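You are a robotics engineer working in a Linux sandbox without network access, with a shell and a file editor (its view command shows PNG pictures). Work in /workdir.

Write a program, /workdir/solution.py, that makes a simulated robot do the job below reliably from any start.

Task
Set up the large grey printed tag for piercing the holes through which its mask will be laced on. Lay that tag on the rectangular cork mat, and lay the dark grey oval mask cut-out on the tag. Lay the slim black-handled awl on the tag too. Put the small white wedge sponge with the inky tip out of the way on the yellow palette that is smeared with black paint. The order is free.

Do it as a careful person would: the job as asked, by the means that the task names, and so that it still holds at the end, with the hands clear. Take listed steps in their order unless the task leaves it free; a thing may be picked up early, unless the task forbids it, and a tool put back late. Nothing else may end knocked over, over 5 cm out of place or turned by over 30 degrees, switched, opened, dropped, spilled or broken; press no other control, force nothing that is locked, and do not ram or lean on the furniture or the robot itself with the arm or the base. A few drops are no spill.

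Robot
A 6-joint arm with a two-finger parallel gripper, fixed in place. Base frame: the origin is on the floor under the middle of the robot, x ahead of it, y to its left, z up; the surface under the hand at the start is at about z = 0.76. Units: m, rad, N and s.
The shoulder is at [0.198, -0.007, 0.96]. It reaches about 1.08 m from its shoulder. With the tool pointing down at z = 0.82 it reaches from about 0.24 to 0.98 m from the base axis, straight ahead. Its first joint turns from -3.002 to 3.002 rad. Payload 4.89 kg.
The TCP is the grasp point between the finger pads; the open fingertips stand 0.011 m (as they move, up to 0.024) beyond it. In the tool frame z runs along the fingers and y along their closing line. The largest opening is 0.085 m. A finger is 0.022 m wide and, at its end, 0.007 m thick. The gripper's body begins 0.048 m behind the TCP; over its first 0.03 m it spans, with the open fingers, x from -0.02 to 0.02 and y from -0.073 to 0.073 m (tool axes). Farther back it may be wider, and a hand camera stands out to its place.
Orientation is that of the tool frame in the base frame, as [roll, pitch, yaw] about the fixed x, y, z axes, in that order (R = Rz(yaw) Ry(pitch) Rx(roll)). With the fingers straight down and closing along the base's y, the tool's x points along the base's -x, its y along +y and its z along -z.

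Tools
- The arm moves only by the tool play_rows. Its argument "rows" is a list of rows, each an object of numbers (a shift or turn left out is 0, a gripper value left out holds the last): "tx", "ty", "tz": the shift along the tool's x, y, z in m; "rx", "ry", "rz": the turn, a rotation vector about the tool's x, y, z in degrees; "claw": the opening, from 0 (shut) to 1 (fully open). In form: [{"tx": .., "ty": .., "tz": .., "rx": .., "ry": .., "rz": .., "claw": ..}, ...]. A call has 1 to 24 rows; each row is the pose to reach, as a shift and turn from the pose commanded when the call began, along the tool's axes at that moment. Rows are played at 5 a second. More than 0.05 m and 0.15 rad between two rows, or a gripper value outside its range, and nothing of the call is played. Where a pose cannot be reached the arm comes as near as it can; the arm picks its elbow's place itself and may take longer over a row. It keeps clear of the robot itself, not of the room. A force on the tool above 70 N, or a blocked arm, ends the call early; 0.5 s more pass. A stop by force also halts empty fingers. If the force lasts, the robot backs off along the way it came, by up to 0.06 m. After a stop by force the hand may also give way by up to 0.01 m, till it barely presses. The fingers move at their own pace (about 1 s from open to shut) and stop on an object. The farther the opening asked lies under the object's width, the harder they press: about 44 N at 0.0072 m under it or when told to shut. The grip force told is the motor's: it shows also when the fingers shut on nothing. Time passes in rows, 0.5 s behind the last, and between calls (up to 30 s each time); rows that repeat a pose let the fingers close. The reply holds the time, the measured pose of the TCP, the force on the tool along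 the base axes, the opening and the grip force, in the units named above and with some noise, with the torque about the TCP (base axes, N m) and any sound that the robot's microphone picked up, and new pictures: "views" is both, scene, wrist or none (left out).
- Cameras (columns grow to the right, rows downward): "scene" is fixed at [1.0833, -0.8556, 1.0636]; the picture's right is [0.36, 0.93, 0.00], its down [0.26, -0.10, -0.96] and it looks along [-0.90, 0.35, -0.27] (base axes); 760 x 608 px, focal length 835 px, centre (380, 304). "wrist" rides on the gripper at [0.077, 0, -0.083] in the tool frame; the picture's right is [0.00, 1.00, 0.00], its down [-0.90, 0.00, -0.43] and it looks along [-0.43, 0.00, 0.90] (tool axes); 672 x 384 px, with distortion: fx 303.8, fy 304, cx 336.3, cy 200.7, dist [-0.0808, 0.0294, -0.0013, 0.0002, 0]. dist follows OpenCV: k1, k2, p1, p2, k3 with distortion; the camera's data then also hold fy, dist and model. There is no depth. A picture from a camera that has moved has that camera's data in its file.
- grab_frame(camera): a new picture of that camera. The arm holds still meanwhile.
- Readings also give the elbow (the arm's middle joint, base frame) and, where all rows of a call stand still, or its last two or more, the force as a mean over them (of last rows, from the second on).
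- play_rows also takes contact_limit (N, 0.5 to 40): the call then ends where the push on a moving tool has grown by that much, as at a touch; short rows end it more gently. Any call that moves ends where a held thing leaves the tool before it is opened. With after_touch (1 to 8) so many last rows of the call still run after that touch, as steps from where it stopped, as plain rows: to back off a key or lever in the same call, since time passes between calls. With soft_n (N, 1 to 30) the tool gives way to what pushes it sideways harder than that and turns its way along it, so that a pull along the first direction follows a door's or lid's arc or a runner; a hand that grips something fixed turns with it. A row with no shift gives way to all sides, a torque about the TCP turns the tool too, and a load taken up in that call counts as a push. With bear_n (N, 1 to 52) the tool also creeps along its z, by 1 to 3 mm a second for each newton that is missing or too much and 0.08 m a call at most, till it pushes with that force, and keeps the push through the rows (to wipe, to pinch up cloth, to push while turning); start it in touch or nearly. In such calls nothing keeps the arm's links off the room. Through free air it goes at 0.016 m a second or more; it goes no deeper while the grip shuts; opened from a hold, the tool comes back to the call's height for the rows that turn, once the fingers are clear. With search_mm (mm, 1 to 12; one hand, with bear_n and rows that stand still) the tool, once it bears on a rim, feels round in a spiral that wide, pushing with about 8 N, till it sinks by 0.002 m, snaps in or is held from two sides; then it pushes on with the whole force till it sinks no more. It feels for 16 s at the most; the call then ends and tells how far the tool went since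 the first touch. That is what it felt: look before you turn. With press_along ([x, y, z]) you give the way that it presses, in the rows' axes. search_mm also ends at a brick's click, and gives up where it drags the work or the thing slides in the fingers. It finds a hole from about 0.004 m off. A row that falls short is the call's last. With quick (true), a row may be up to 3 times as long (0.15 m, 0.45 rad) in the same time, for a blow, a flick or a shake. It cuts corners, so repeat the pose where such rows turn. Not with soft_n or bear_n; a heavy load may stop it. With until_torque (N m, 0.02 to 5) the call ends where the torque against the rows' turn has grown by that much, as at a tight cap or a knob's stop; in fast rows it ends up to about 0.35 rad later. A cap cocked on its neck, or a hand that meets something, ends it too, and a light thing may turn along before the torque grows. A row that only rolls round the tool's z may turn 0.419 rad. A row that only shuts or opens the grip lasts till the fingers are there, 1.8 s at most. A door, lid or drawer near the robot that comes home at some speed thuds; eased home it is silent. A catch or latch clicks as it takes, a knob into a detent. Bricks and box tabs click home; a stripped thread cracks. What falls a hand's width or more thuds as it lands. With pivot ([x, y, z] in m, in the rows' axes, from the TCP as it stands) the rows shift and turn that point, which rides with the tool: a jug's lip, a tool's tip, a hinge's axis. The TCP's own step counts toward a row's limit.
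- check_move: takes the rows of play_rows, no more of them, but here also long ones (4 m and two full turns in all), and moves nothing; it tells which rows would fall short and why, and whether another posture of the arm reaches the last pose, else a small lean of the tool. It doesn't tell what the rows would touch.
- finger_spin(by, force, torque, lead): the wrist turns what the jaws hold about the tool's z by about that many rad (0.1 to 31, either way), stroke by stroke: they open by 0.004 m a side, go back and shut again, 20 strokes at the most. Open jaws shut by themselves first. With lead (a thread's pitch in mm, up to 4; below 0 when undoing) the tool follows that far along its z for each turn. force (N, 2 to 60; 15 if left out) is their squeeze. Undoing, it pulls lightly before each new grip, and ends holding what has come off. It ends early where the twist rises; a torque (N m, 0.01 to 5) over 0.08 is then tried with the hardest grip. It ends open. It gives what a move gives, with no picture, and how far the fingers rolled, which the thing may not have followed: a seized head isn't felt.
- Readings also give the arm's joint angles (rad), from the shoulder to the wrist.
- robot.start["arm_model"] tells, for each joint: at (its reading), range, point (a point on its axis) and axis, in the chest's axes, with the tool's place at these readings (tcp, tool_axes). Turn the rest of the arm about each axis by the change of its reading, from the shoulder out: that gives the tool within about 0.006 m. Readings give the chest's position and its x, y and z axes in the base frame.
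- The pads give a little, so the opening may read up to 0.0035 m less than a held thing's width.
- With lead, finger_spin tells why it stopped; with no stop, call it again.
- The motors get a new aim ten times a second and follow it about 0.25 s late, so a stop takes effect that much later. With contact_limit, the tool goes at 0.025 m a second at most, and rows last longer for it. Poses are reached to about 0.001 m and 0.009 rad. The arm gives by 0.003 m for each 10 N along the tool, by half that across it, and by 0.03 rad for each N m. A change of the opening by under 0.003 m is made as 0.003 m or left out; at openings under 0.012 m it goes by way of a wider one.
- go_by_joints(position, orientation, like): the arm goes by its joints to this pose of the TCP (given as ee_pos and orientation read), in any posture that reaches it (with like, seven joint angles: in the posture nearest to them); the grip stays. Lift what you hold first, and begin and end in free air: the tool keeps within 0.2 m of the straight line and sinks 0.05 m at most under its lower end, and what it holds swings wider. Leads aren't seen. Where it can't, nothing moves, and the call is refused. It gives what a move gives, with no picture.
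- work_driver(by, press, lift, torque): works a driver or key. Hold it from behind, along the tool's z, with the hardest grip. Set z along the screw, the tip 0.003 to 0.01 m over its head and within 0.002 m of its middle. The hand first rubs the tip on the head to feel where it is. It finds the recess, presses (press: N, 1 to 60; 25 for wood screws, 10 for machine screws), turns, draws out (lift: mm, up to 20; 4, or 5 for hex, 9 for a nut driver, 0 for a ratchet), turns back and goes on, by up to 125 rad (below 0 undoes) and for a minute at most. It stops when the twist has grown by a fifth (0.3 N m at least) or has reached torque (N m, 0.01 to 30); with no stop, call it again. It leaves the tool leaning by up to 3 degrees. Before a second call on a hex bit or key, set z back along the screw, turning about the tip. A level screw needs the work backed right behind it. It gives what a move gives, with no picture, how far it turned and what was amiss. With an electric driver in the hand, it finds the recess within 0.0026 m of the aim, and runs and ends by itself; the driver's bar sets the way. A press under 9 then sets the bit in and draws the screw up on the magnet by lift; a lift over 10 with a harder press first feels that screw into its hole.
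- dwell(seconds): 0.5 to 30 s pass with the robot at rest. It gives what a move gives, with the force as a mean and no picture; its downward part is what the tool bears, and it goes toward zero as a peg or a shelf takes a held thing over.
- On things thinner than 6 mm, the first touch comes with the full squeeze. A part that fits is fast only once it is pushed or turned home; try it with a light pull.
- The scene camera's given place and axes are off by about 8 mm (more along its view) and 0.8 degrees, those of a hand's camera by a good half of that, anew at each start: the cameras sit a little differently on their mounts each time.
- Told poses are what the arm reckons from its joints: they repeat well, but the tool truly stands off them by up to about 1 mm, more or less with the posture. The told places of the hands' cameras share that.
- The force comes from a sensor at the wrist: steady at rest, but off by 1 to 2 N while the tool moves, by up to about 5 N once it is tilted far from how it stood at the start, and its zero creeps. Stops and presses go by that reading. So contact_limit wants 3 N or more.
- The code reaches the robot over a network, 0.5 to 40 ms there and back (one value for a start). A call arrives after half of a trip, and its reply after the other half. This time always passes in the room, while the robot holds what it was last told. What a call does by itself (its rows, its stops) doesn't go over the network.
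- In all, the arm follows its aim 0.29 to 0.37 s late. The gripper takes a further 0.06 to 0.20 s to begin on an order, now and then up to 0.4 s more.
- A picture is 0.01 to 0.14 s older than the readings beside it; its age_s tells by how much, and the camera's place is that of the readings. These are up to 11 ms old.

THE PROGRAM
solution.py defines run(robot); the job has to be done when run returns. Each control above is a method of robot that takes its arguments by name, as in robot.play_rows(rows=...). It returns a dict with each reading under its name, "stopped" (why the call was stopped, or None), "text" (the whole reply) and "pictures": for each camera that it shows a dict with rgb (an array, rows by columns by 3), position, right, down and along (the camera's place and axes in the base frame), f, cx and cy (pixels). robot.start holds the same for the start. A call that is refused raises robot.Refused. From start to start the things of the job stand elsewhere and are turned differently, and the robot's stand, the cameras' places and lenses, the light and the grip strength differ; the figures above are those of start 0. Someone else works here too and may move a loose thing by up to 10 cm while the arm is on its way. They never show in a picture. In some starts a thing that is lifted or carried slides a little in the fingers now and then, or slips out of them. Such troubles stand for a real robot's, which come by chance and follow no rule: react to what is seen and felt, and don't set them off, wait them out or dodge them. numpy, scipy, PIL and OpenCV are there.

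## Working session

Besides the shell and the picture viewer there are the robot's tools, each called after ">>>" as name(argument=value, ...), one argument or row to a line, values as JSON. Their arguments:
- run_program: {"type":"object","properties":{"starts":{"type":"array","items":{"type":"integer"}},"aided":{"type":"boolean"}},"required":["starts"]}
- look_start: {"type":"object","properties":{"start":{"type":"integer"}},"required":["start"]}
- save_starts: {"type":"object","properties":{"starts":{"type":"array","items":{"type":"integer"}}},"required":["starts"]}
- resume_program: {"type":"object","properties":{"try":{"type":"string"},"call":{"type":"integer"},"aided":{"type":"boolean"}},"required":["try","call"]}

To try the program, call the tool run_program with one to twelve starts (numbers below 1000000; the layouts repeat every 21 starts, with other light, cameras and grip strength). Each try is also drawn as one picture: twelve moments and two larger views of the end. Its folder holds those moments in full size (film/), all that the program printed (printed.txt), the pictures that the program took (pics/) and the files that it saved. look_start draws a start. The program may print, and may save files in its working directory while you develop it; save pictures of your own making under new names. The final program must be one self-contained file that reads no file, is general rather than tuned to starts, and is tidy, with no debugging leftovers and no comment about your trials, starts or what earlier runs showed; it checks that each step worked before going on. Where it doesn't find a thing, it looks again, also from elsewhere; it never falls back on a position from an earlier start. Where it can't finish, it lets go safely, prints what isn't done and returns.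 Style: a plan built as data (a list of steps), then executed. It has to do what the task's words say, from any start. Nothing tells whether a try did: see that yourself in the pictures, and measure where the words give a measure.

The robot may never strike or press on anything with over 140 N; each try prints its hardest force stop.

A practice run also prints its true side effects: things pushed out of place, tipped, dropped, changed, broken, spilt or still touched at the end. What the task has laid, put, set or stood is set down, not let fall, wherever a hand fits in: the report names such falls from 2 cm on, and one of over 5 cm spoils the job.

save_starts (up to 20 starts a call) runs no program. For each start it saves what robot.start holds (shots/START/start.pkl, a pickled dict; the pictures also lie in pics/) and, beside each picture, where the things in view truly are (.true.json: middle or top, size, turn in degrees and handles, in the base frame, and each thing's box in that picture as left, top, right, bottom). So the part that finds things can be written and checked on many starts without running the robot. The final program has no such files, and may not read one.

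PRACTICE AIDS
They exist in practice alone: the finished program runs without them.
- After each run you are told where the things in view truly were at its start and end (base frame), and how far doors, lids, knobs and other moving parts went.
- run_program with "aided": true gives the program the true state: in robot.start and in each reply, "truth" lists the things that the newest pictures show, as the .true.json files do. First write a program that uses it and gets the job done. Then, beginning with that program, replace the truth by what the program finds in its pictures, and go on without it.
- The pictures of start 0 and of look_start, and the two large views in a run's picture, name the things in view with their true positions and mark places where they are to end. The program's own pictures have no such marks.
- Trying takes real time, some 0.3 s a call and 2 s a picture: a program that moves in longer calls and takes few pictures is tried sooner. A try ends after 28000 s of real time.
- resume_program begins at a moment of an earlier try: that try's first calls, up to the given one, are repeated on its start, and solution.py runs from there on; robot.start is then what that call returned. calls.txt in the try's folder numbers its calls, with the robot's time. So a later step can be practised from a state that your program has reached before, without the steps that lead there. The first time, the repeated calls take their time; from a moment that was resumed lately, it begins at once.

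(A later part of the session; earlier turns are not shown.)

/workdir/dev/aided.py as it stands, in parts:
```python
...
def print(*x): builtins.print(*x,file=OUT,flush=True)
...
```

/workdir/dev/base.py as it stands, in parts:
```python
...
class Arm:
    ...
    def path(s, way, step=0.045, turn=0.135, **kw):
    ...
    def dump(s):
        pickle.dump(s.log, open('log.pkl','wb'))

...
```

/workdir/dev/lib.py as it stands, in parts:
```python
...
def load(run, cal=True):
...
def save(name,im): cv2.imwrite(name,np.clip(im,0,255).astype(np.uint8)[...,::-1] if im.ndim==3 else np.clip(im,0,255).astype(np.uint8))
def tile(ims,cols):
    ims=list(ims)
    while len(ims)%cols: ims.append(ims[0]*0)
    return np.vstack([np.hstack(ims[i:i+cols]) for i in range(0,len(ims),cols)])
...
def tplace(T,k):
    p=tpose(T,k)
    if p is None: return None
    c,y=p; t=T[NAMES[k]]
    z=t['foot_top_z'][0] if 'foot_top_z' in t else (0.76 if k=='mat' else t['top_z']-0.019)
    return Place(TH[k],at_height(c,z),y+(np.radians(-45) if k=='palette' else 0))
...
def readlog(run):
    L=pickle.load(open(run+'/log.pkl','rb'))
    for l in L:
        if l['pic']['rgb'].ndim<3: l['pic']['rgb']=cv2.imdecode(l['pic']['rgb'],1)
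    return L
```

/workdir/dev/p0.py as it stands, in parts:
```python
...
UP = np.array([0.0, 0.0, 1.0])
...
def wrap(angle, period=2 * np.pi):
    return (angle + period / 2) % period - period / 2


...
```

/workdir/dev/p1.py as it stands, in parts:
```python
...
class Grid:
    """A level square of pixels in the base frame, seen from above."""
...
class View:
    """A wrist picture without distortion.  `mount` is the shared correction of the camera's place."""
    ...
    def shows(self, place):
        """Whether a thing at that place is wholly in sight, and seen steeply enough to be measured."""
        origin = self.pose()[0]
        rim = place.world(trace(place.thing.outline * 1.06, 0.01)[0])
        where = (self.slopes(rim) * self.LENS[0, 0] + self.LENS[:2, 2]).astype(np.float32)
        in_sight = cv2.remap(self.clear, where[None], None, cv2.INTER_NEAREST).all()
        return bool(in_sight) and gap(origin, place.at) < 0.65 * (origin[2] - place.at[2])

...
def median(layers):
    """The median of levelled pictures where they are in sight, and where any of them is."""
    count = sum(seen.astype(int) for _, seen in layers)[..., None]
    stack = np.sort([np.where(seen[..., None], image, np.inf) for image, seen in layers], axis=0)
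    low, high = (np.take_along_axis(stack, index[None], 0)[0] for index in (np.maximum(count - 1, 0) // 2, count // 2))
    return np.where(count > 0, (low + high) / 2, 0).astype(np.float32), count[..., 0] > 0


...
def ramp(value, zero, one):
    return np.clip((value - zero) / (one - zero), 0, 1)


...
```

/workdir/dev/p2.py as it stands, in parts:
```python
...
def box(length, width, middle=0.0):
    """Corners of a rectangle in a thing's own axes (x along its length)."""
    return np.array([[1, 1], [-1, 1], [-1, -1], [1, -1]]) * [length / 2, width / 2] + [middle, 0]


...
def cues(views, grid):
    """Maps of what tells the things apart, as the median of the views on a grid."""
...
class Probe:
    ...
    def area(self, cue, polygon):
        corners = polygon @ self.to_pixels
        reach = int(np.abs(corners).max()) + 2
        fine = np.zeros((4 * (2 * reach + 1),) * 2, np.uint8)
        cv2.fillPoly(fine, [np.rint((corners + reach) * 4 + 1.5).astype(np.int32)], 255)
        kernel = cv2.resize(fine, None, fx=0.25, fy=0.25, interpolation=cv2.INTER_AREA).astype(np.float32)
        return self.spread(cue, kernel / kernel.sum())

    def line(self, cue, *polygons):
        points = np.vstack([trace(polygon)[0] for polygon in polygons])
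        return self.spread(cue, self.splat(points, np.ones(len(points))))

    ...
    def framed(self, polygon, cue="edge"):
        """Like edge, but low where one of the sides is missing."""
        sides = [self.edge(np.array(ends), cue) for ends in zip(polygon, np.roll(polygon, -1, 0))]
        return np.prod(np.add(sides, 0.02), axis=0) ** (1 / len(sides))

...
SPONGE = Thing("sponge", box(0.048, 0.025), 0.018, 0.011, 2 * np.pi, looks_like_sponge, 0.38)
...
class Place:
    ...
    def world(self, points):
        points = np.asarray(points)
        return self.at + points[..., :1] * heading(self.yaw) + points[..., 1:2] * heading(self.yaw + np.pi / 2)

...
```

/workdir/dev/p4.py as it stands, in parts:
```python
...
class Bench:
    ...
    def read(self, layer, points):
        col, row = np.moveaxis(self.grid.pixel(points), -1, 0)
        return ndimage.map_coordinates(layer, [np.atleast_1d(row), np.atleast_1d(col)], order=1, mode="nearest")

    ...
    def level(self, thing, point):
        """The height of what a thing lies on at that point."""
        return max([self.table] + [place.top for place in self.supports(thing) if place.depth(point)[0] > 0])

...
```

View /tmp/a.png

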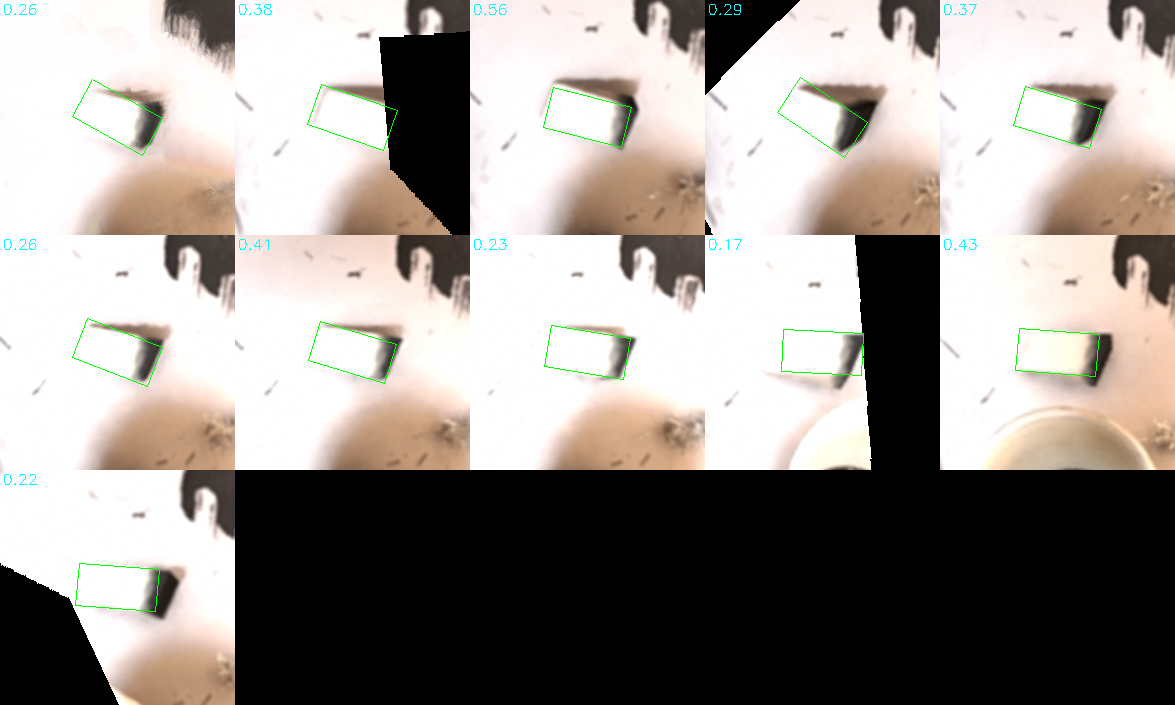

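```bash
cd /workdir; for d in runs/0[1-4]*; do [ -f $d/out.txt ] && [ -f $d/log.pkl ] && echo $(basename $d) $(grep -m1 'survey sponge' $d/out.txt | awk '{print $3, $NF}') '|' $(grep 'spot sponge' $d/out.txt | awk '{printf "%s/%s ", $3, $NF}'); done | cut -c1-150; du -sh runs; df -h /workdir /tmp | tail -2; free -g
```

```text
011_start1 |
011_start11 |
011_start15 |
011_start2 |
011_start4 |
011_start6 |
011_start7 |
011_start9 |
015_start15 |
016_start15 0.61 5mm | 0.76/6mm 0.65/5mm 0.19/81mm 0.79/6mm
017_start15 0.62 5mm | 0.74/5mm 0.80/8mm 0.79/8mm
018_start12 0.62 4mm | 0.78/5mm 0.78/9mm 0.77/8mm
018_start20 0.56 9mm | 0.75/6mm 0.78/8mm 0.79/8mm
018_start3 0.56 3mm | 0.76/6mm 0.75/7mm 0.77/7mm
018_start8 0.55 5mm | 0.77/6mm 0.77/8mm 0.76/7mm
018_start9 0.64 3mm | 0.77/5mm 0.80/9mm 0.80/9mm
019_start110 0.57 9mm | 0.73/6mm 0.76/7mm 0.79/8mm
019_start112 0.51 5mm | 0.77/5mm 0.80/9mm 0.79/9mm
019_start113 0.58 5mm | 0.77/5mm 0.77/8mm 0.80/8mm
019_start114 0.59 3mm | 0.76/5mm 0.78/9mm 0.80/9mm
019_start116 0.58 4mm | 0.76/6mm 0.78/8mm 0.78/8mm
019_start118 0.51 4mm | 0.77/7mm 0.78/9mm 0.79/8mm
019_start122 0.56 9mm | 0.76/5mm 0.82/9mm 0.79/9mm
025_start134 0.54 4mm |
025_start136 0.60 5mm |
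025_start137 0.63 4mm |
029_start137 0.70 7mm | 0.79/9mm 0.80/8mm
030_start134 0.56 7mm |
031_start138 0.59 7mm | 0.74/5mm 0.76/8mm 0.73/8mm
031_start139 0.55 6mm | 0.69/5mm 0.72/9mm 0.73/8mm
031_start140 0.63 6mm | 0.77/6mm 0.80/9mm 0.78/9mm
031_start141 0.53 9mm | 0.76/6mm 0.76/6mm 0.76/8mm 0.73/8mm
031_start142 0.54 9mm | 0.73/6mm 0.73/9mm 0.75/7mm
031_start143 0.59 4mm | 0.78/6mm 0.75/9mm 0.76/9mm
031_start144 0.51 7mm | 0.74/6mm 0.77/6mm 0.75/6mm 0.72/8mm
031_start145 0.60 10mm | 0.71/5mm 0.81/9mm 0.79/9mm
032_start137 0.70 8mm | 0.80/8mm 0.79/9mm
034_start137 0.72 8mm | 0.78/9mm 0.81/8mm
035_start146 0.62 9mm | 0.77/5mm 0.78/9mm 0.80/9mm
035_start147 0.54 10mm | 0.77/7mm 0.74/7mm 0.74/8mm
035_start148 0.57 7mm | 0.76/5mm 0.71/8mm 0.74/9mm
035_start149 0.61 11mm | 0.76/7mm 0.74/8mm 0.74/7mm
035_start150 0.62 6mm | 0.77/4mm 0.73/9mm 0.71/13mm
035_start151 0.59 6mm | 0.78/7mm 0.76/7mm 0.75/8mm
036_start152 0.56 3mm | 0.78/5mm 0.46/9mm 0.45/9mm 0.72/6mm 0.47/6mm 0.79/7mm
036_start153 0.57 7mm | 0.77/5mm 0.66/9mm 0.66/9mm 0.84/8mm 0.86/7mm
036_start154 0.62 5mm | 0.78/6mm 0.14/140mm 0.31/22mm 0.19/111mm 0.30/78mm 0.19/447mm 0.21/480mm 0.15/449mm 0.24/475mm 0.19/447mm 0.20/479mm 0.24/475m
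036_start155 0.59 3mm | 0.57/10mm 0.75/6mm 0.14/107mm 0.11/182mm 0.59/3mm 0.59/3mm 0.74/10mm 0.73/8mm
036_start156 0.55 5mm | 0.71/6mm 0.67/6mm 0.67/6mm 0.67/7mm 0.31/7mm 0.63/7mm
036_start157 0.53 4mm | 0.76/5mm 0.76/7mm 0.76/7mm 0.78/8mm 0.78/8mm
037_start158 0.61 10mm | 0.77/6mm 0.77/5mm 0.76/7mm 0.74/8mm
037_start159 0.60 5mm | 0.73/5mm 0.76/9mm 0.78/8mm
037_start160 0.62 7mm | 0.34/5mm 0.75/8mm 0.75/6mm
037_start161 0.60 6mm | 0.77/6mm 0.78/7mm 0.78/8mm
037_start162 0.59 5mm | 0.77/6mm 0.78/6mm 0.66/8mm 0.77/9mm
037_start163 0.56 11mm | 0.74/6mm 0.73/6mm 0.74/6mm
037_start164 0.56 7mm | 0.77/7mm 0.77/6mm 0.75/6mm 0.80/6mm 0.77/6mm 0.77/7mm 0.23/7mm 0.74/5mm 0.68/7mm
037_start165 0.51 3mm | 0.77/5mm 0.80/9mm 0.79/9mm
038_start166 0.60 8mm | 0.81/6mm 0.81/6mm 0.79/6mm 0.76/9mm 0.76/9mm
038_start167 0.59 6mm | 0.75/6mm 0.76/6mm 0.79/6mm 0.76/6mm 0.75/6mm
038_start168 0.67 4mm | 0.66/8mm 0.67/8mm 0.76/7mm 0.14/78mm 0.13/72mm 0.17/186mm 0.18/183mm
038_start169 0.58 5mm | 0.72/8mm 0.72/8mm 0.76/6mm 0.75/7mm 0.75/7mm
038_start170 0.52 8mm | 0.69/9mm 0.70/9mm 0.75/7mm 0.79/6mm 0.79/6mm
038_start179 0.55 5mm | 0.70/6mm 0.72/8mm 0.76/6mm 0.67/9mm 0.67/9mm
038_start183 0.55 6mm | 0.59/8mm 0.59/8mm 0.77/6mm 0.70/6mm 0.70/6mm
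038_start185 0.50 11mm | 0.74/7mm 0.66/7mm 0.68/6mm 0.75/7mm 0.75/7mm
046_start171 0.52 10mm | 0.75/5mm 0.69/6mm 0.49/7mm 0.49/7mm
046_start172 0.60 5mm | 0.73/5mm 0.73/5mm 0.17/101mm 0.78/8mm 0.78/8mm
046_start173 0.24 52mm |
046_start174 0.57 3mm | 0.75/6mm 0.75/6mm 0.18/6mm 0.71/7mm 0.71/7mm
2.7G	runs
/dev/vda        252G  4.2G   78G   6% /
/dev/vda        252G  4.2G   78G   6% /
               total        used        free      shared  buff/cache   available
Mem:               3           0           3           0           0           3
Swap:              0           0           0
```

```bash
cd /workdir; sed -n 1,66p dev/p7.py
```

```text
# ---------------------------------------------------------------- handling

PUSH_FORCE, DRAG_FORCE, FELT_FORCE = 3.5, 6.0, 0.45


@dataclass
class Step:
    """Lay one thing on another."""
    thing: Thing
    onto: Thing
    goals: object        # yields (cost, place) for the thing
    core: float          # share of the thing's outline that has to lie over the support

    def __str__(self):
        return f"lay the {self.thing.name} on the {self.onto.name}"


class Worker(Scout):
    """Takes things up and lays them down."""

    def feel_load(self):
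        """Whether the load is in the fingers.  The soft sponge is squeezed a little more until it is felt."""
        arm, grip = self.arm, self.grip
        if grip.thing is not SPONGE:
            return arm.reading["opening"] > (0.008 if grip.thing is AWL else 0.00025)
        while arm.reading["finger_force"] < FELT_FORCE and grip.shut > 0.01:
            grip.shut -= 0.0035
            arm.play([arm.aim.opened(grip.shut)] * 3)
        return arm.reading["finger_force"] >= FELT_FORCE

    def plan_transfer(self, place, grips, goals, *ignored, least=-0.003):
        """A grip and a goal such that the hand fits in at both ends, with at least this much room."""
        goals, options = sorted(goals, key=lambda goal: goal[0])[:120], []
        for grip in grips:
            taking, laying = [placed(pose, place) for pose in grip.taking()] if place else [], grip.laying()
            if not taking or self.choose([(0, taking, True)], grip.thing, *ignored, least=least):
                options += [(grip.cost + cost, functools.partial(both_ends, taking, laying, goal), (grip, goal))
                            for cost, goal in goals]
        return self.choose(options, grips[0].thing, *ignored, least=least) if grips else None

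    def take(self, place, grip):
        """Grip the thing, lift it a little, and check that it has come along."""
        arm = self.arm
        over, near, there = (placed(pose, place) for pose in grip.taking())
        self.travel(over)
        self.confirm(place.thing)
        if isinstance(grip, Pinch):
            arm.move(near, stride=0.02)
            arm.move(there, stride=0.005, contact_limit=6)
            arm.set_opening(grip.shut)
        else:
            arm.move(near.moved(UP * 0.025), stride=0.02)
            arm.move(near, there, stride=0.005, contact_limit=6)
            arm.move(*(placed(pose, place) for pose in grip.shutting(self.bench.is_raised(place))), stride=0.006)
        self.grip = grip
        if self.feel_load():
            arm.move(arm.aim.moved(UP * 0.028), stride=0.01)
        dev('took', place.thing.name, arm.reading['opening'], arm.reading['finger_force'])  #DEV
        if not self.feel_load():
            raise Trouble(f"the {place.thing.name} is not in the fingers")

    def lay(self, goal, support=None):
        """Carry the load to the goal, lower it until it touches, and let go."""
        arm, grip = self.arm, self.grip
        aim = goal if isinstance(grip, Pinch) else grip.aimed(goal)
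```

```bash
mkdir -p /tmp/sp; cd /workdir; cat > /tmp/mk.py <<'E'
exec(open('/workdir/dev/lib.py').read())
runs=[r for r in sorted(glob.glob('/workdir/runs/0[1-4]*')) if os.path.exists(r+'/out.txt') and os.path.exists(r+'/log.pkl') and 'survey sponge' in open(r+'/out.txt').read()]
seen=set()
for run in runs[int(sys.argv[1])::2]:
    name=os.path.basename(run)
    L=readlog(run); 
    if 'mount' not in L[-1]: continue
    m=L[-1]['mount']
    V=[View(l['pic'],m,l['opening']) for l in L]
    n=sum(l['tag']=='survey' for l in L)
    T={}
    for l in L[:n]:
        for t in l['truth'] or []: T[t['name']]=t
    t=tplace(T,'sponge'); 
    g=Grid(np.array([0.38,-0.58,0.771]),0.5,0.002)
    rgb,s=median([v.level(g) for v in V[:n]])
    sat=np.mean([ (l['pic']['rgb'].min(2)>=252).mean() for l in L[:n]]); p90=np.mean([np.percentile(l['pic']['rgb'].mean(2),85) for l in L[:n]])
    looks=[]
    for l,v in list(zip(L,V))[n:]:
        TT={x['name']:x for x in l['truth'] or []}
        q=tplace(TT,'sponge')
        if q is None or l['opening']<0.08: continue
        c=TT['wedge sponge']['centre'][2]; q.at[2]=0.76 if c<0.772 else 0.769
        if c<0.79 and v.shows(q): looks.append((l['pic'],l['opening'],q.at,q.yaw))
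    pickle.dump(dict(rgb=rgb.astype(np.uint8),seen=s,at=t.at,yaw=t.yaw,mount=m,looks=looks,sat=sat),open('/tmp/sp/'+name+'.pkl','wb'))
    print(name,'sat %.3f p85 %.0f'%(sat,p90),len(looks),flush=True)
E
(python3 /tmp/mk.py 0 > /tmp/mk0.txt 2>&1 &  python3 /tmp/mk.py 1 > /tmp/mk1.txt 2>&1; wait); cat /tmp/mk0.txt /tmp/mk1.txt | sort -k5 -n | awk '{printf "%s %s %s %s | ", substr($1,10),$3,$5,$6}'
```

```text
155 0.000 106 7 | 154 0.000 118 1 | 113 0.000 129 3 | 110 0.000 134 4 | 151 0.000 134 4 | 147 0.000 136 4 | 165 0.000 137 4 | 162 0.000 140 5 | 179 0.000 140 5 | 183 0.000 141 4 | 137 0.000 142 2 | 20 0.000 143 4 | 8 0.000 144 3 | 148 0.000 144 4 | 136 0.000 146 0 | 174 0.000 146 4 | 159 0.000 147 4 | 172 0.000 147 4 | 149 0.000 149 3 | 160 0.000 149 3 | 150 0.000 150 4 | 152 0.000 150 6 | 112 0.000 151 4 | 118 0.000 151 3 | 146 0.000 151 4 | 9 0.000 152 3 | 134 0.000 153 0 | 3 0.000 154 4 | 153 0.000 154 5 | 143 0.000 155 4 | 138 0.000 157 4 | 167 0.000 160 5 | 12 0.000 162 4 | 137 0.000 164 2 | 137 0.000 164 2 | 137 0.000 166 0 | 140 0.000 166 4 | 142 0.001 166 4 | 168 0.000 166 38 | 169 0.000 169 4 | 114 0.000 170 3 | 116 0.000 171 5 | 134 0.000 176 0 | 164 0.000 176 10 | 15 0.001 179 4 | 15 0.001 179 4 | 141 0.001 179 5 | 145 0.001 179 4 | 166 0.001 179 5 | 156 0.003 181 5 | 157 0.000 181 5 | 158 0.002 182 6 | 122 0.000 183 4 | 144 0.003 191 5 | 163 0.002 195 5 | 139 0.011 197 3 | 161 0.006 197 4 | 171 0.013 201 3 | 170 0.015 202 5 | 185 0.011 210 5 | 173 0.055 233 7 | 
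```

```bash
cd /workdir; cat > /tmp/ev.py <<'E'
exec(open('/workdir/dev/lib.py').read())
class Flat:
    def __init__(s,rgb,seen): s.rgb,s.seen=rgb,seen
    def level(s,g): return s.rgb.astype(np.float32),s.seen
class Memo(Probe):
    def __init__(s,*a): super().__init__(*a); s.m={}
    def spread(s,cue,kernel):
        k=(cue,kernel.shape,kernel.tobytes())
        if k not in s.m: s.m[k]=super().spread(cue,kernel)
        return s.m[k]
exec(open('/tmp/judges.py').read())
def evaluate(maps,g,at,yaw0):
    P=g.world(*np.meshgrid(*[np.arange(g.size)]*2)); d=np.linalg.norm((P-at)[...,:2],axis=-1)
    inner=np.linalg.norm((P-g.centre)[...,:2],axis=-1)<g.half-0.04
    R={k:[0,0,0,None] for k in J}
    for yaw in np.arange(0,2*np.pi,0.17):
        pr=Memo(maps,g.pitch,yaw); good=abs(wrap(yaw-yaw0))<0.45
        for k,j in J.items():
            s=j(pr); r=R[k]
            if good: r[0]=max(r[0],s[d<0.014].max()); r[1]=max(r[1],s[(d>=0.014)&(d<0.06)].max())
            else: r[1]=max(r[1],s[d<0.06].max())
            f=s*((d>=0.06)&inner)
            if f.max()>r[2]: r[2]=f.max(); r[3]=P.reshape(-1,3)[f.argmax()][:2].round(2)
    return R
def show(name,R): print('%-14s'%name,' | '.join('%s %.2f %.2f %.2f %s'%(k,*r) for k,r in R.items()),flush=True)
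if __name__=='__main__':
  mode=sys.argv[1]
  for spec in sys.argv[2:]:
    n,_,gain=spec.partition('x'); gain=float(gain or 1)
    D=pickle.load(open(sorted(glob.glob('/tmp/sp/*start%s.pkl'%n))[0],'rb'))
    if mode=='s':
        g=Grid(np.array([0.38,-0.58,0.771]),0.5,0.002)
        show(spec,evaluate(cues([Flat(np.clip(D['rgb']*gain,0,255),D['seen'])],g),g,D['at'],D['yaw']))
    else:
        for i,(pic,o,at,yaw) in enumerate(D['looks'][:8]):
            v=View(dict(pic,rgb=np.clip(pic['rgb']*gain,0,255).astype(np.uint8)),D['mount'],o)
            g=Grid(at+UP*0.011,0.18,0.0015)
            show(spec+' %d %s'%(i,'pal' if at[2]>0.765 else 'tab'),evaluate(cues([v],g),g,at,yaw))
E
cat > /tmp/judges.py <<'E'
BODY,INK=box(0.028, 0.018, -0.006), box(0.007, 0.020, 0.021)
def core(p):
    inky = ramp(p.area("light", BODY) - p.area("light", INK), 0.3, 0.9)
    white = ramp(p.area("shade", BODY), 0.35, 0.1) * ramp(p.area("grey", BODY), 0.3, 0.8)
    return inky * white * ramp(p.area("busy", BODY * 0.7), 0.8, 0.3)
def alone(p): return ramp(p.line("dark", box(0.030,0.044,0.022)),0.3,0.1)
J=dict(old=lambda p: core(p)*p.framed(SPONGE.outline,"faint edge"),
       edge=lambda p: core(p)*p.edge(SPONGE.outline,"faint edge"),
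       tip=lambda p: core(p)*alone(p)*p.framed(box(0.008,0.025,0.021))*(0.6+0.6*p.edge(SPONGE.outline,"faint edge")))
E
time (python3 /tmp/ev.py s 173 173x1.15 185 185x1.25 170x1.2 155 > /tmp/e0.txt & python3 /tmp/ev.py s 160 164 171 139x1.3 110 118 > /tmp/e1.txt; wait); cat /tmp/e0.txt /tmp/e1.txt; (python3 /tmp/ev.py l 173 173x1.15 160 > /tmp/e0.txt & python3 /tmp/ev.py l 185x1.25 164 172 > /tmp/e1.txt; wait); cat /tmp/e0.txt /tmp/e1.txt
```

```text
173            old 0.23 0.24 0.25 [ 0.07 -0.54] | edge 0.39 0.23 0.37 [ 0.51 -0.19] | tip 0.44 0.33 0.20 [ 0.12 -0.62]
173x1.15       old 0.14 0.27 0.21 [ 0.12 -0.62] | edge 0.24 0.27 0.34 [ 0.52 -0.19] | tip 0.39 0.35 0.21 [ 0.12 -0.62]
185            old 0.50 0.13 0.25 [ 0.44 -0.27] | edge 0.49 0.23 0.35 [ 0.51 -0.19] | tip 0.39 0.39 0.20 [ 0.2  -0.48]
185x1.25       old 0.14 0.13 0.23 [ 0.24 -0.51] | edge 0.24 0.29 0.35 [ 0.06 -0.54] | tip 0.35 0.45 0.19 [ 0.17 -0.51]
170x1.2        old 0.15 0.33 0.27 [ 0.5  -0.26] | edge 0.28 0.29 0.30 [ 0.58 -0.19] | tip 0.41 0.38 0.20 [ 0.3 -0.5]
155            old 0.56 0.21 0.26 [ 0.51 -0.25] | edge 0.56 0.18 0.39 [ 0.14 -0.55] | tip 0.41 0.23 0.17 [ 0.29 -0.43]
160            old 0.54 0.18 0.21 [ 0.65 -0.32] | edge 0.56 0.22 0.36 [ 0.59 -0.19] | tip 0.49 0.30 0.19 [ 0.26 -0.52]
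164            old 0.53 0.17 0.25 [ 0.44 -0.26] | edge 0.53 0.22 0.33 [ 0.51 -0.19] | tip 0.32 0.28 0.19 [ 0.2  -0.48]
171            old 0.49 0.20 0.23 [ 0.06 -0.56] | edge 0.50 0.25 0.33 [ 0.51 -0.19] | tip 0.45 0.38 0.19 [ 0.19 -0.47]
139x1.3        old 0.13 0.23 0.19 [ 0.67 -0.45] | edge 0.25 0.27 0.36 [ 0.58 -0.19] | tip 0.35 0.33 0.21 [ 0.26 -0.52]
110            old 0.51 0.21 0.27 [ 0.07 -0.54] | edge 0.55 0.21 0.38 [ 0.51 -0.19] | tip 0.51 0.39 0.19 [ 0.12 -0.62]
118            old 0.49 0.16 0.20 [ 0.59 -0.2 ] | edge 0.50 0.18 0.35 [ 0.58 -0.19] | tip 0.48 0.33 0.19 [ 0.3  -0.49]
173 0 tab      old 0.46 0.18 0.19 [ 0.14 -0.58] | edge 0.54 0.29 0.32 [ 0.11 -0.62] | tip 0.26 0.26 0.18 [ 0.15 -0.61]
173 1 tab      old 0.25 0.18 0.25 [ 0.09 -0.56] | edge 0.36 0.26 0.30 [ 0.09 -0.57] | tip 0.42 0.39 0.17 [ 0.16 -0.6 ]
173 2 tab      old 0.29 0.18 0.21 [ 0.12 -0.62] | edge 0.41 0.24 0.27 [ 0.3  -0.56] | tip 0.49 0.44 0.21 [ 0.12 -0.62]
173 3 tab      old 0.41 0.18 0.22 [ 0.12 -0.62] | edge 0.49 0.28 0.30 [ 0.14 -0.58] | tip 0.44 0.41 0.23 [ 0.12 -0.62]
173 4 tab      old 0.26 0.21 0.16 [ 0.12 -0.63] | edge 0.39 0.27 0.29 [ 0.13 -0.58] | tip 0.47 0.50 0.21 [ 0.15 -0.61]
173 5 tab      old 0.41 0.21 0.20 [ 0.35 -0.59] | edge 0.42 0.20 0.32 [ 0.14 -0.59] | tip 0.27 0.19 0.20 [ 0.15 -0.61]
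173 6 tab      old 0.18 0.18 0.18 [ 0.24 -0.69] | edge 0.28 0.34 0.29 [ 0.3  -0.57] | tip 0.51 0.56 0.19 [ 0.12 -0.53]
173x1.15 0 tab old 0.15 0.19 0.18 [ 0.33 -0.54] | edge 0.36 0.28 0.31 [ 0.09 -0.57] | tip 0.22 0.28 0.21 [ 0.15 -0.61]
173x1.15 1 tab old 0.22 0.17 0.24 [ 0.09 -0.56] | edge 0.32 0.31 0.31 [ 0.1  -0.57] | tip 0.42 0.40 0.19 [ 0.16 -0.6 ]
173x1.15 2 tab old 0.17 0.17 0.21 [ 0.12 -0.62] | edge 0.33 0.32 0.28 [ 0.12 -0.52] | tip 0.49 0.47 0.23 [ 0.12 -0.62]
173x1.15 3 tab old 0.19 0.18 0.22 [ 0.12 -0.62] | edge 0.30 0.26 0.32 [ 0.14 -0.58] | tip 0.36 0.38 0.23 [ 0.12 -0.62]
173x1.15 4 tab old 0.14 0.20 0.17 [ 0.22 -0.73] | edge 0.23 0.19 0.30 [ 0.22 -0.73] | tip 0.36 0.36 0.18 [ 0.12 -0.53]
173x1.15 5 tab old 0.23 0.24 0.20 [ 0.12 -0.62] | edge 0.32 0.22 0.28 [ 0.14 -0.58] | tip 0.25 0.22 0.20 [ 0.15 -0.61]
173x1.15 6 tab old 0.14 0.22 0.20 [ 0.16 -0.71] | edge 0.22 0.29 0.27 [ 0.3  -0.56] | tip 0.50 0.58 0.19 [ 0.12 -0.53]
160 0 tab      old 0.33 0.15 0.35 [ 0.4  -0.65] | edge 0.35 0.22 0.36 [ 0.4  -0.65] | tip 0.19 0.18 0.08 [ 0.26 -0.52]
160 1 pal      old 0.58 0.67 0.09 [ 0.45 -0.66] | edge 0.64 0.64 0.15 [ 0.38 -0.81] | tip 0.20 0.18 0.10 [ 0.49 -0.7 ]
160 2 pal      old 0.52 0.66 0.13 [ 0.42 -0.84] | edge 0.61 0.65 0.19 [ 0.42 -0.84] | tip 0.17 0.17 0.08 [ 0.43 -0.84]
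185x1.25 0 tab old 0.19 0.15 0.25 [ 0.24 -0.51] | edge 0.38 0.33 0.33 [ 0.24 -0.51] | tip 0.42 0.38 0.22 [ 0.17 -0.51]
185x1.25 1 tab old 0.18 0.15 0.25 [ 0.34 -0.53] | edge 0.35 0.35 0.31 [ 0.24 -0.51] | tip 0.41 0.38 0.22 [ 0.17 -0.51]
185x1.25 2 tab old 0.19 0.13 0.25 [ 0.24 -0.51] | edge 0.38 0.32 0.33 [ 0.24 -0.51] | tip 0.39 0.38 0.21 [ 0.17 -0.51]
185x1.25 3 tab old 0.20 0.14 0.23 [ 0.25 -0.69] | edge 0.33 0.28 0.42 [ 0.25 -0.69] | tip 0.30 0.24 0.13 [ 0.2  -0.65]
185x1.25 4 pal old 0.55 0.63 0.31 [ 0.22 -0.65] | edge 0.56 0.66 0.38 [ 0.22 -0.65] | tip 0.16 0.17 0.10 [ 0.29 -0.63]
164 0 tab      old 0.66 0.17 0.25 [ 0.24 -0.52] | edge 0.62 0.27 0.32 [ 0.24 -0.52] | tip 0.42 0.33 0.21 [ 0.2  -0.48]
164 1 tab      old 0.68 0.19 0.29 [ 0.24 -0.52] | edge 0.64 0.25 0.39 [ 0.24 -0.52] | tip 0.53 0.15 0.10 [ 0.1  -0.61]
164 2 tab      old 0.73 0.19 0.26 [ 0.24 -0.52] | edge 0.69 0.27 0.33 [ 0.24 -0.52] | tip 0.55 0.15 0.15 [ 0.2  -0.48]
164 3 tab      old 0.77 0.19 0.25 [ 0.24 -0.52] | edge 0.73 0.24 0.32 [ 0.24 -0.51] | tip 0.64 0.15 0.20 [ 0.17 -0.51]
164 4 tab      old 0.74 0.15 0.19 [ 0.34 -0.53] | edge 0.70 0.23 0.28 [ 0.34 -0.53] | tip 0.63 0.15 0.20 [ 0.21 -0.47]
164 5 tab      old 0.06 0.71 0.17 [ 0.34 -0.53] | edge 0.06 0.69 0.31 [ 0.19 -0.51] | tip 0.04 0.60 0.16 [ 0.21 -0.46]
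164 6 pal      old 0.22 0.13 0.23 [ 0.39 -0.72] | edge 0.24 0.22 0.25 [ 0.38 -0.7 ] | tip 0.03 0.02 0.07 [ 0.35 -0.84]
164 7 pal      old 0.65 0.35 0.18 [ 0.37 -0.66] | edge 0.66 0.35 0.26 [ 0.39 -0.8 ] | tip 0.08 0.08 0.07 [ 0.36 -0.67]
172 0 tab      old 0.64 0.15 0.17 [ 0.12 -0.64] | edge 0.64 0.23 0.26 [ 0.12 -0.64] | tip 0.43 0.36 0.19 [ 0.16 -0.54]
172 1 tab      old 0.68 0.15 0.16 [ 0.5  -0.51] | edge 0.65 0.21 0.29 [ 0.5  -0.52] | tip 0.28 0.20 0.11 [ 0.46 -0.47]
172 2 pal      old 0.09 0.12 0.14 [ 0.39 -0.71] | edge 0.10 0.12 0.23 [ 0.39 -0.81] | tip 0.01 0.01 0.07 [ 0.39 -0.81]
172 3 pal      old 0.62 0.30 0.16 [ 0.39 -0.72] | edge 0.61 0.33 0.27 [ 0.4  -0.79] | tip 0.04 0.06 0.09 [ 0.29 -0.62]
real	1m1.914s
user	2m2.104s
sys	0m0.619s
```

```bash
cd /workdir; cat > /tmp/a.py <<'E'
exec(open('/workdir/dev/lib.py').read())
ims=[]
for n,gain in (('173',1),('173',1.2),('185',1.25),('160',1),('164',1),('172',1),('170',1.3)):
    D=pickle.load(open(sorted(glob.glob('/tmp/sp/*start%s.pkl'%n))[0],'rb'))
    for i,(pic,o,at,yaw) in enumerate(D['looks'][:7]):
        v=View(dict(pic,rgb=np.clip(pic['rgb']*gain,0,255).astype(np.uint8)),D['mount'],o)
        g=Grid(at+UP*0.011,0.045,0.0006); rgb=v.level(g)[0].astype(np.uint8).copy()
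        cv2.putText(rgb,'%s x%.2f %d'%(n,gain,i),(2,12),0,0.4,(0,160,255),1); ims.append(rgb)
save('/tmp/a.png',tile(ims,8))
E
python3 /tmp/a.py
```

```text
(no output)
```

View /tmp/a.png

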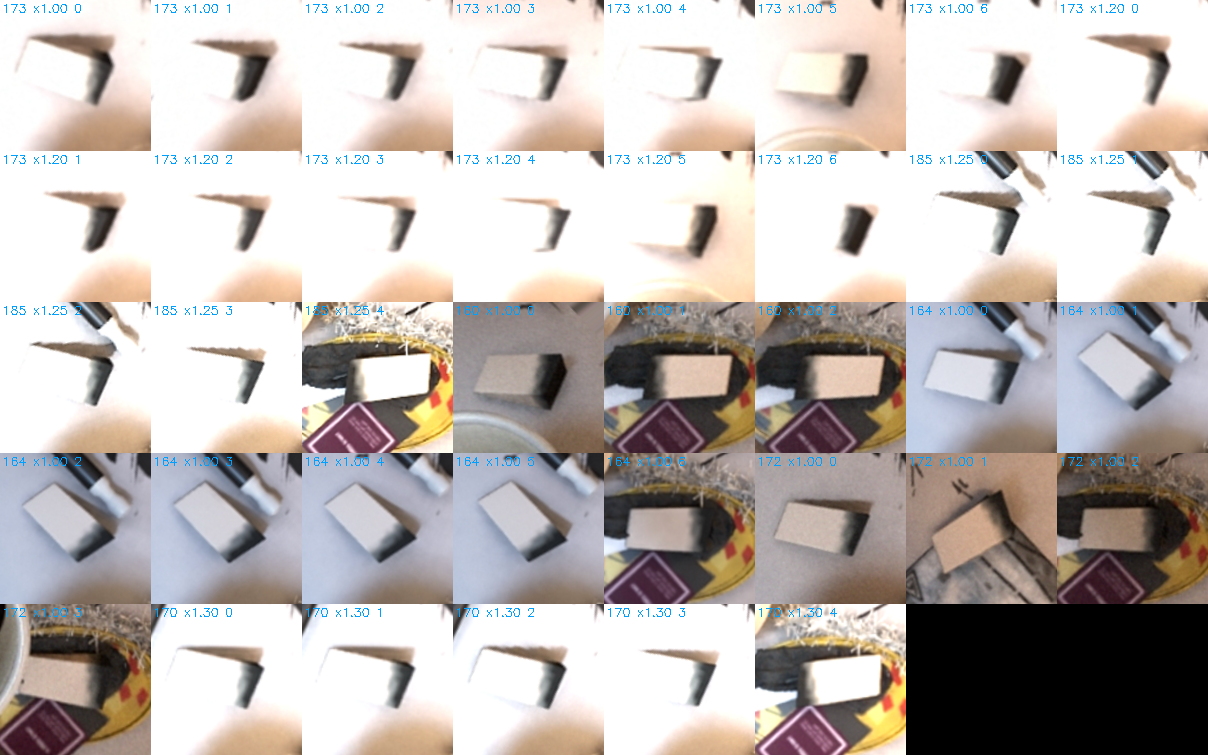

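```bash
cd /workdir; cat > /tmp/judges.py <<'E'
BODY,INK=box(0.028, 0.018, -0.006), box(0.007, 0.020, 0.021)
def core(p,a=0.35,b=0.1):
    inky = ramp(p.area("light", BODY) - p.area("light", INK), 0.3, 0.9)
    white = ramp(p.area("shade", BODY), a, b) * ramp(p.area("grey", BODY), 0.3, 0.8)
    return inky * white * ramp(p.area("busy", BODY * 0.7), 0.8, 0.3)
def alone(p): return ramp(p.line("dark", box(0.030,0.044,0.022)),0.3,0.1)
def side(p): return np.maximum(*[p.edge(np.array([[-0.02,y],[0.014,y]]),"faint edge") for y in (-0.0125,0.0125)])
def fade(p): return ramp(p.area("light",box(0.003,0.018,0.0185))-p.area("light",box(0.003,0.018,0.0235)),0.0,0.4)
def tip(p): return p.framed(box(0.009,0.025,0.0215))
J=dict(old2=lambda p: core(p,0.6,0.2)*p.framed(SPONGE.outline,"faint edge"),
       tip2=lambda p: core(p)*alone(p)*tip(p)*(0.6+0.8*side(p)),
       tip3=lambda p: core(p)*alone(p)*tip(p)*(0.6+0.8*side(p))*fade(p))
E
time (python3 /tmp/ev.py s 173 173x1.15 185 185x1.25 170x1.2 155 > /tmp/e0.txt & python3 /tmp/ev.py s 160 164 171 139x1.3 110 118 > /tmp/e1.txt; wait); cat /tmp/e0.txt /tmp/e1.txt; (python3 /tmp/ev.py l 173 173x1.15 160 > /tmp/e0.txt & python3 /tmp/ev.py l 185x1.25 164 172 > /tmp/e1.txt; wait); cat /tmp/e0.txt /tmp/e1.txt
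```

```text
173            old2 0.23 0.24 0.25 [ 0.07 -0.54] | tip2 0.60 0.43 0.22 [ 0.53 -0.26] | tip3 0.45 0.43 0.17 [ 0.16 -0.61]
173x1.15       old2 0.14 0.27 0.22 [ 0.53 -0.31] | tip2 0.55 0.44 0.20 [ 0.53 -0.26] | tip3 0.41 0.44 0.17 [ 0.16 -0.61]
185            old2 0.50 0.14 0.25 [ 0.44 -0.27] | tip2 0.46 0.58 0.22 [ 0.16 -0.48] | tip3 0.46 0.53 0.22 [ 0.16 -0.48]
185x1.25       old2 0.14 0.13 0.24 [ 0.53 -0.31] | tip2 0.42 0.66 0.21 [ 0.16 -0.48] | tip3 0.40 0.57 0.21 [ 0.16 -0.48]
170x1.2        old2 0.15 0.33 0.27 [ 0.5  -0.26] | tip2 0.63 0.49 0.24 [ 0.3  -0.47] | tip3 0.50 0.49 0.20 [ 0.3  -0.47]
155            old2 0.56 0.27 0.26 [ 0.51 -0.25] | tip2 0.50 0.36 0.22 [ 0.65 -0.32] | tip3 0.38 0.29 0.15 [ 0.29 -0.43]
160            old2 0.54 0.22 0.21 [ 0.65 -0.32] | tip2 0.65 0.42 0.22 [ 0.64 -0.32] | tip3 0.52 0.42 0.18 [ 0.3  -0.49]
164            old2 0.53 0.17 0.25 [ 0.44 -0.26] | tip2 0.42 0.40 0.21 [ 0.16 -0.48] | tip3 0.33 0.30 0.21 [ 0.16 -0.48]
171            old2 0.49 0.20 0.23 [ 0.06 -0.56] | tip2 0.62 0.56 0.20 [ 0.19 -0.46] | tip3 0.51 0.49 0.14 [ 0.2  -0.46]
139x1.3        old2 0.13 0.23 0.20 [ 0.67 -0.42] | tip2 0.42 0.36 0.24 [ 0.31 -0.73] | tip3 0.42 0.36 0.19 [ 0.3  -0.49]
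110            old2 0.51 0.25 0.29 [ 0.07 -0.54] | tip2 0.67 0.61 0.17 [ 0.16 -0.61] | tip3 0.67 0.49 0.17 [ 0.16 -0.6 ]
118            old2 0.49 0.19 0.20 [ 0.59 -0.2 ] | tip2 0.60 0.43 0.19 [ 0.3  -0.49] | tip3 0.49 0.37 0.18 [ 0.3  -0.49]
173 0 tab      old2 0.46 0.21 0.19 [ 0.14 -0.58] | tip2 0.36 0.32 0.19 [ 0.15 -0.6 ] | tip3 0.36 0.27 0.17 [ 0.16 -0.6 ]
173 1 tab      old2 0.25 0.18 0.25 [ 0.09 -0.56] | tip2 0.68 0.54 0.24 [ 0.14 -0.64] | tip3 0.62 0.54 0.22 [ 0.14 -0.64]
173 2 tab      old2 0.29 0.18 0.21 [ 0.12 -0.62] | tip2 0.62 0.61 0.19 [ 0.12 -0.62] | tip3 0.62 0.52 0.17 [ 0.12 -0.62]
173 3 tab      old2 0.41 0.18 0.22 [ 0.12 -0.62] | tip2 0.60 0.47 0.19 [ 0.15 -0.61] | tip3 0.55 0.35 0.19 [ 0.11 -0.62]
173 4 tab      old2 0.26 0.21 0.16 [ 0.12 -0.53] | tip2 0.61 0.62 0.20 [ 0.15 -0.61] | tip3 0.61 0.44 0.20 [ 0.15 -0.61]
173 5 tab      old2 0.41 0.23 0.20 [ 0.35 -0.59] | tip2 0.36 0.18 0.19 [ 0.15 -0.61] | tip3 0.36 0.17 0.16 [ 0.16 -0.61]
173 6 tab      old2 0.18 0.18 0.22 [ 0.16 -0.71] | tip2 0.54 0.72 0.18 [ 0.12 -0.53] | tip3 0.54 0.66 0.18 [ 0.12 -0.53]
173x1.15 0 tab old2 0.15 0.19 0.18 [ 0.33 -0.54] | tip2 0.35 0.32 0.21 [ 0.13 -0.53] | tip3 0.35 0.26 0.17 [ 0.13 -0.53]
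173x1.15 1 tab old2 0.22 0.17 0.24 [ 0.09 -0.56] | tip2 0.66 0.57 0.22 [ 0.14 -0.64] | tip3 0.60 0.45 0.18 [ 0.14 -0.64]
173x1.15 2 tab old2 0.17 0.17 0.21 [ 0.12 -0.62] | tip2 0.60 0.64 0.20 [ 0.16 -0.61] | tip3 0.60 0.54 0.18 [ 0.12 -0.62]
173x1.15 3 tab old2 0.19 0.18 0.23 [ 0.26 -0.47] | tip2 0.53 0.40 0.19 [ 0.15 -0.61] | tip3 0.44 0.25 0.19 [ 0.11 -0.62]
173x1.15 4 tab old2 0.14 0.20 0.17 [ 0.22 -0.73] | tip2 0.45 0.29 0.18 [ 0.12 -0.53] | tip3 0.45 0.22 0.15 [ 0.15 -0.61]
173x1.15 5 tab old2 0.23 0.24 0.20 [ 0.12 -0.62] | tip2 0.34 0.25 0.19 [ 0.15 -0.61] | tip3 0.34 0.25 0.16 [ 0.13 -0.53]
173x1.15 6 tab old2 0.14 0.22 0.24 [ 0.16 -0.71] | tip2 0.45 0.68 0.18 [ 0.12 -0.53] | tip3 0.44 0.62 0.18 [ 0.12 -0.53]
160 0 tab      old2 0.41 0.19 0.35 [ 0.4  -0.65] | tip2 0.28 0.24 0.09 [ 0.24 -0.5 ] | tip3 0.28 0.24 0.09 [ 0.23 -0.5 ]
160 1 pal      old2 0.58 0.67 0.18 [ 0.28 -0.64] | tip2 0.22 0.18 0.10 [ 0.5 -0.7] | tip3 0.20 0.07 0.10 [ 0.5 -0.7]
160 2 pal      old2 0.52 0.66 0.17 [ 0.37 -0.62] | tip2 0.22 0.18 0.08 [ 0.42 -0.84] | tip3 0.22 0.11 0.08 [ 0.42 -0.84]
185x1.25 0 tab old2 0.19 0.15 0.25 [ 0.24 -0.51] | tip2 0.46 0.56 0.20 [ 0.2  -0.48] | tip3 0.46 0.38 0.19 [ 0.17 -0.51]
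185x1.25 1 tab old2 0.18 0.15 0.25 [ 0.34 -0.53] | tip2 0.45 0.57 0.20 [ 0.2  -0.48] | tip3 0.45 0.38 0.19 [ 0.17 -0.51]
185x1.25 2 tab old2 0.19 0.13 0.25 [ 0.24 -0.51] | tip2 0.59 0.54 0.23 [ 0.2  -0.48] | tip3 0.59 0.30 0.21 [ 0.2  -0.47]
185x1.25 3 tab old2 0.20 0.14 0.23 [ 0.25 -0.69] | tip2 0.42 0.31 0.13 [ 0.21 -0.65] | tip3 0.38 0.25 0.10 [ 0.18 -0.49]
185x1.25 4 pal old2 0.55 0.63 0.31 [ 0.22 -0.65] | tip2 0.21 0.26 0.13 [ 0.24 -0.74] | tip3 0.17 0.05 0.12 [ 0.24 -0.74]
164 0 tab      old2 0.66 0.24 0.25 [ 0.24 -0.52] | tip2 0.58 0.43 0.31 [ 0.17 -0.51] | tip3 0.58 0.37 0.23 [ 0.2  -0.47]
164 1 tab      old2 0.68 0.21 0.29 [ 0.24 -0.52] | tip2 0.70 0.24 0.10 [ 0.17 -0.5 ] | tip3 0.70 0.24 0.10 [ 0.1  -0.61]
164 2 tab      old2 0.73 0.24 0.26 [ 0.24 -0.52] | tip2 0.66 0.25 0.16 [ 0.2  -0.47] | tip3 0.66 0.25 0.16 [ 0.2  -0.47]
164 3 tab      old2 0.77 0.19 0.26 [ 0.2  -0.46] | tip2 0.73 0.24 0.19 [ 0.17 -0.51] | tip3 0.73 0.24 0.19 [ 0.2  -0.47]
164 4 tab      old2 0.74 0.17 0.23 [ 0.34 -0.53] | tip2 0.73 0.26 0.33 [ 0.18 -0.5 ] | tip3 0.73 0.26 0.26 [ 0.2  -0.46]
164 5 tab      old2 0.06 0.71 0.18 [ 0.34 -0.53] | tip2 0.04 0.73 0.20 [ 0.21 -0.46] | tip3 0.01 0.73 0.20 [ 0.21 -0.46]
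164 6 pal      old2 0.51 0.32 0.23 [ 0.39 -0.72] | tip2 0.05 0.03 0.09 [ 0.35 -0.84] | tip3 0.02 0.01 0.06 [ 0.38 -0.74]
164 7 pal      old2 0.65 0.35 0.34 [ 0.37 -0.66] | tip2 0.12 0.09 0.07 [ 0.36 -0.66] | tip3 0.09 0.04 0.07 [ 0.36 -0.66]
172 0 tab      old2 0.64 0.17 0.17 [ 0.32 -0.69] | tip2 0.57 0.47 0.18 [ 0.16 -0.54] | tip3 0.57 0.34 0.18 [ 0.16 -0.54]
172 1 tab      old2 0.68 0.16 0.17 [ 0.34 -0.54] | tip2 0.36 0.19 0.11 [ 0.46 -0.47] | tip3 0.36 0.19 0.08 [ 0.5  -0.52]
172 2 pal      old2 0.38 0.21 0.14 [ 0.39 -0.69] | tip2 0.01 0.01 0.07 [ 0.39 -0.81] | tip3 0.00 0.00 0.07 [ 0.39 -0.81]
172 3 pal      old2 0.62 0.30 0.16 [ 0.39 -0.72] | tip2 0.07 0.06 0.12 [ 0.29 -0.62] | tip3 0.05 0.02 0.07 [ 0.4  -0.79]
real	1m16.319s
user	2m30.377s
sys	0m1.179s
```

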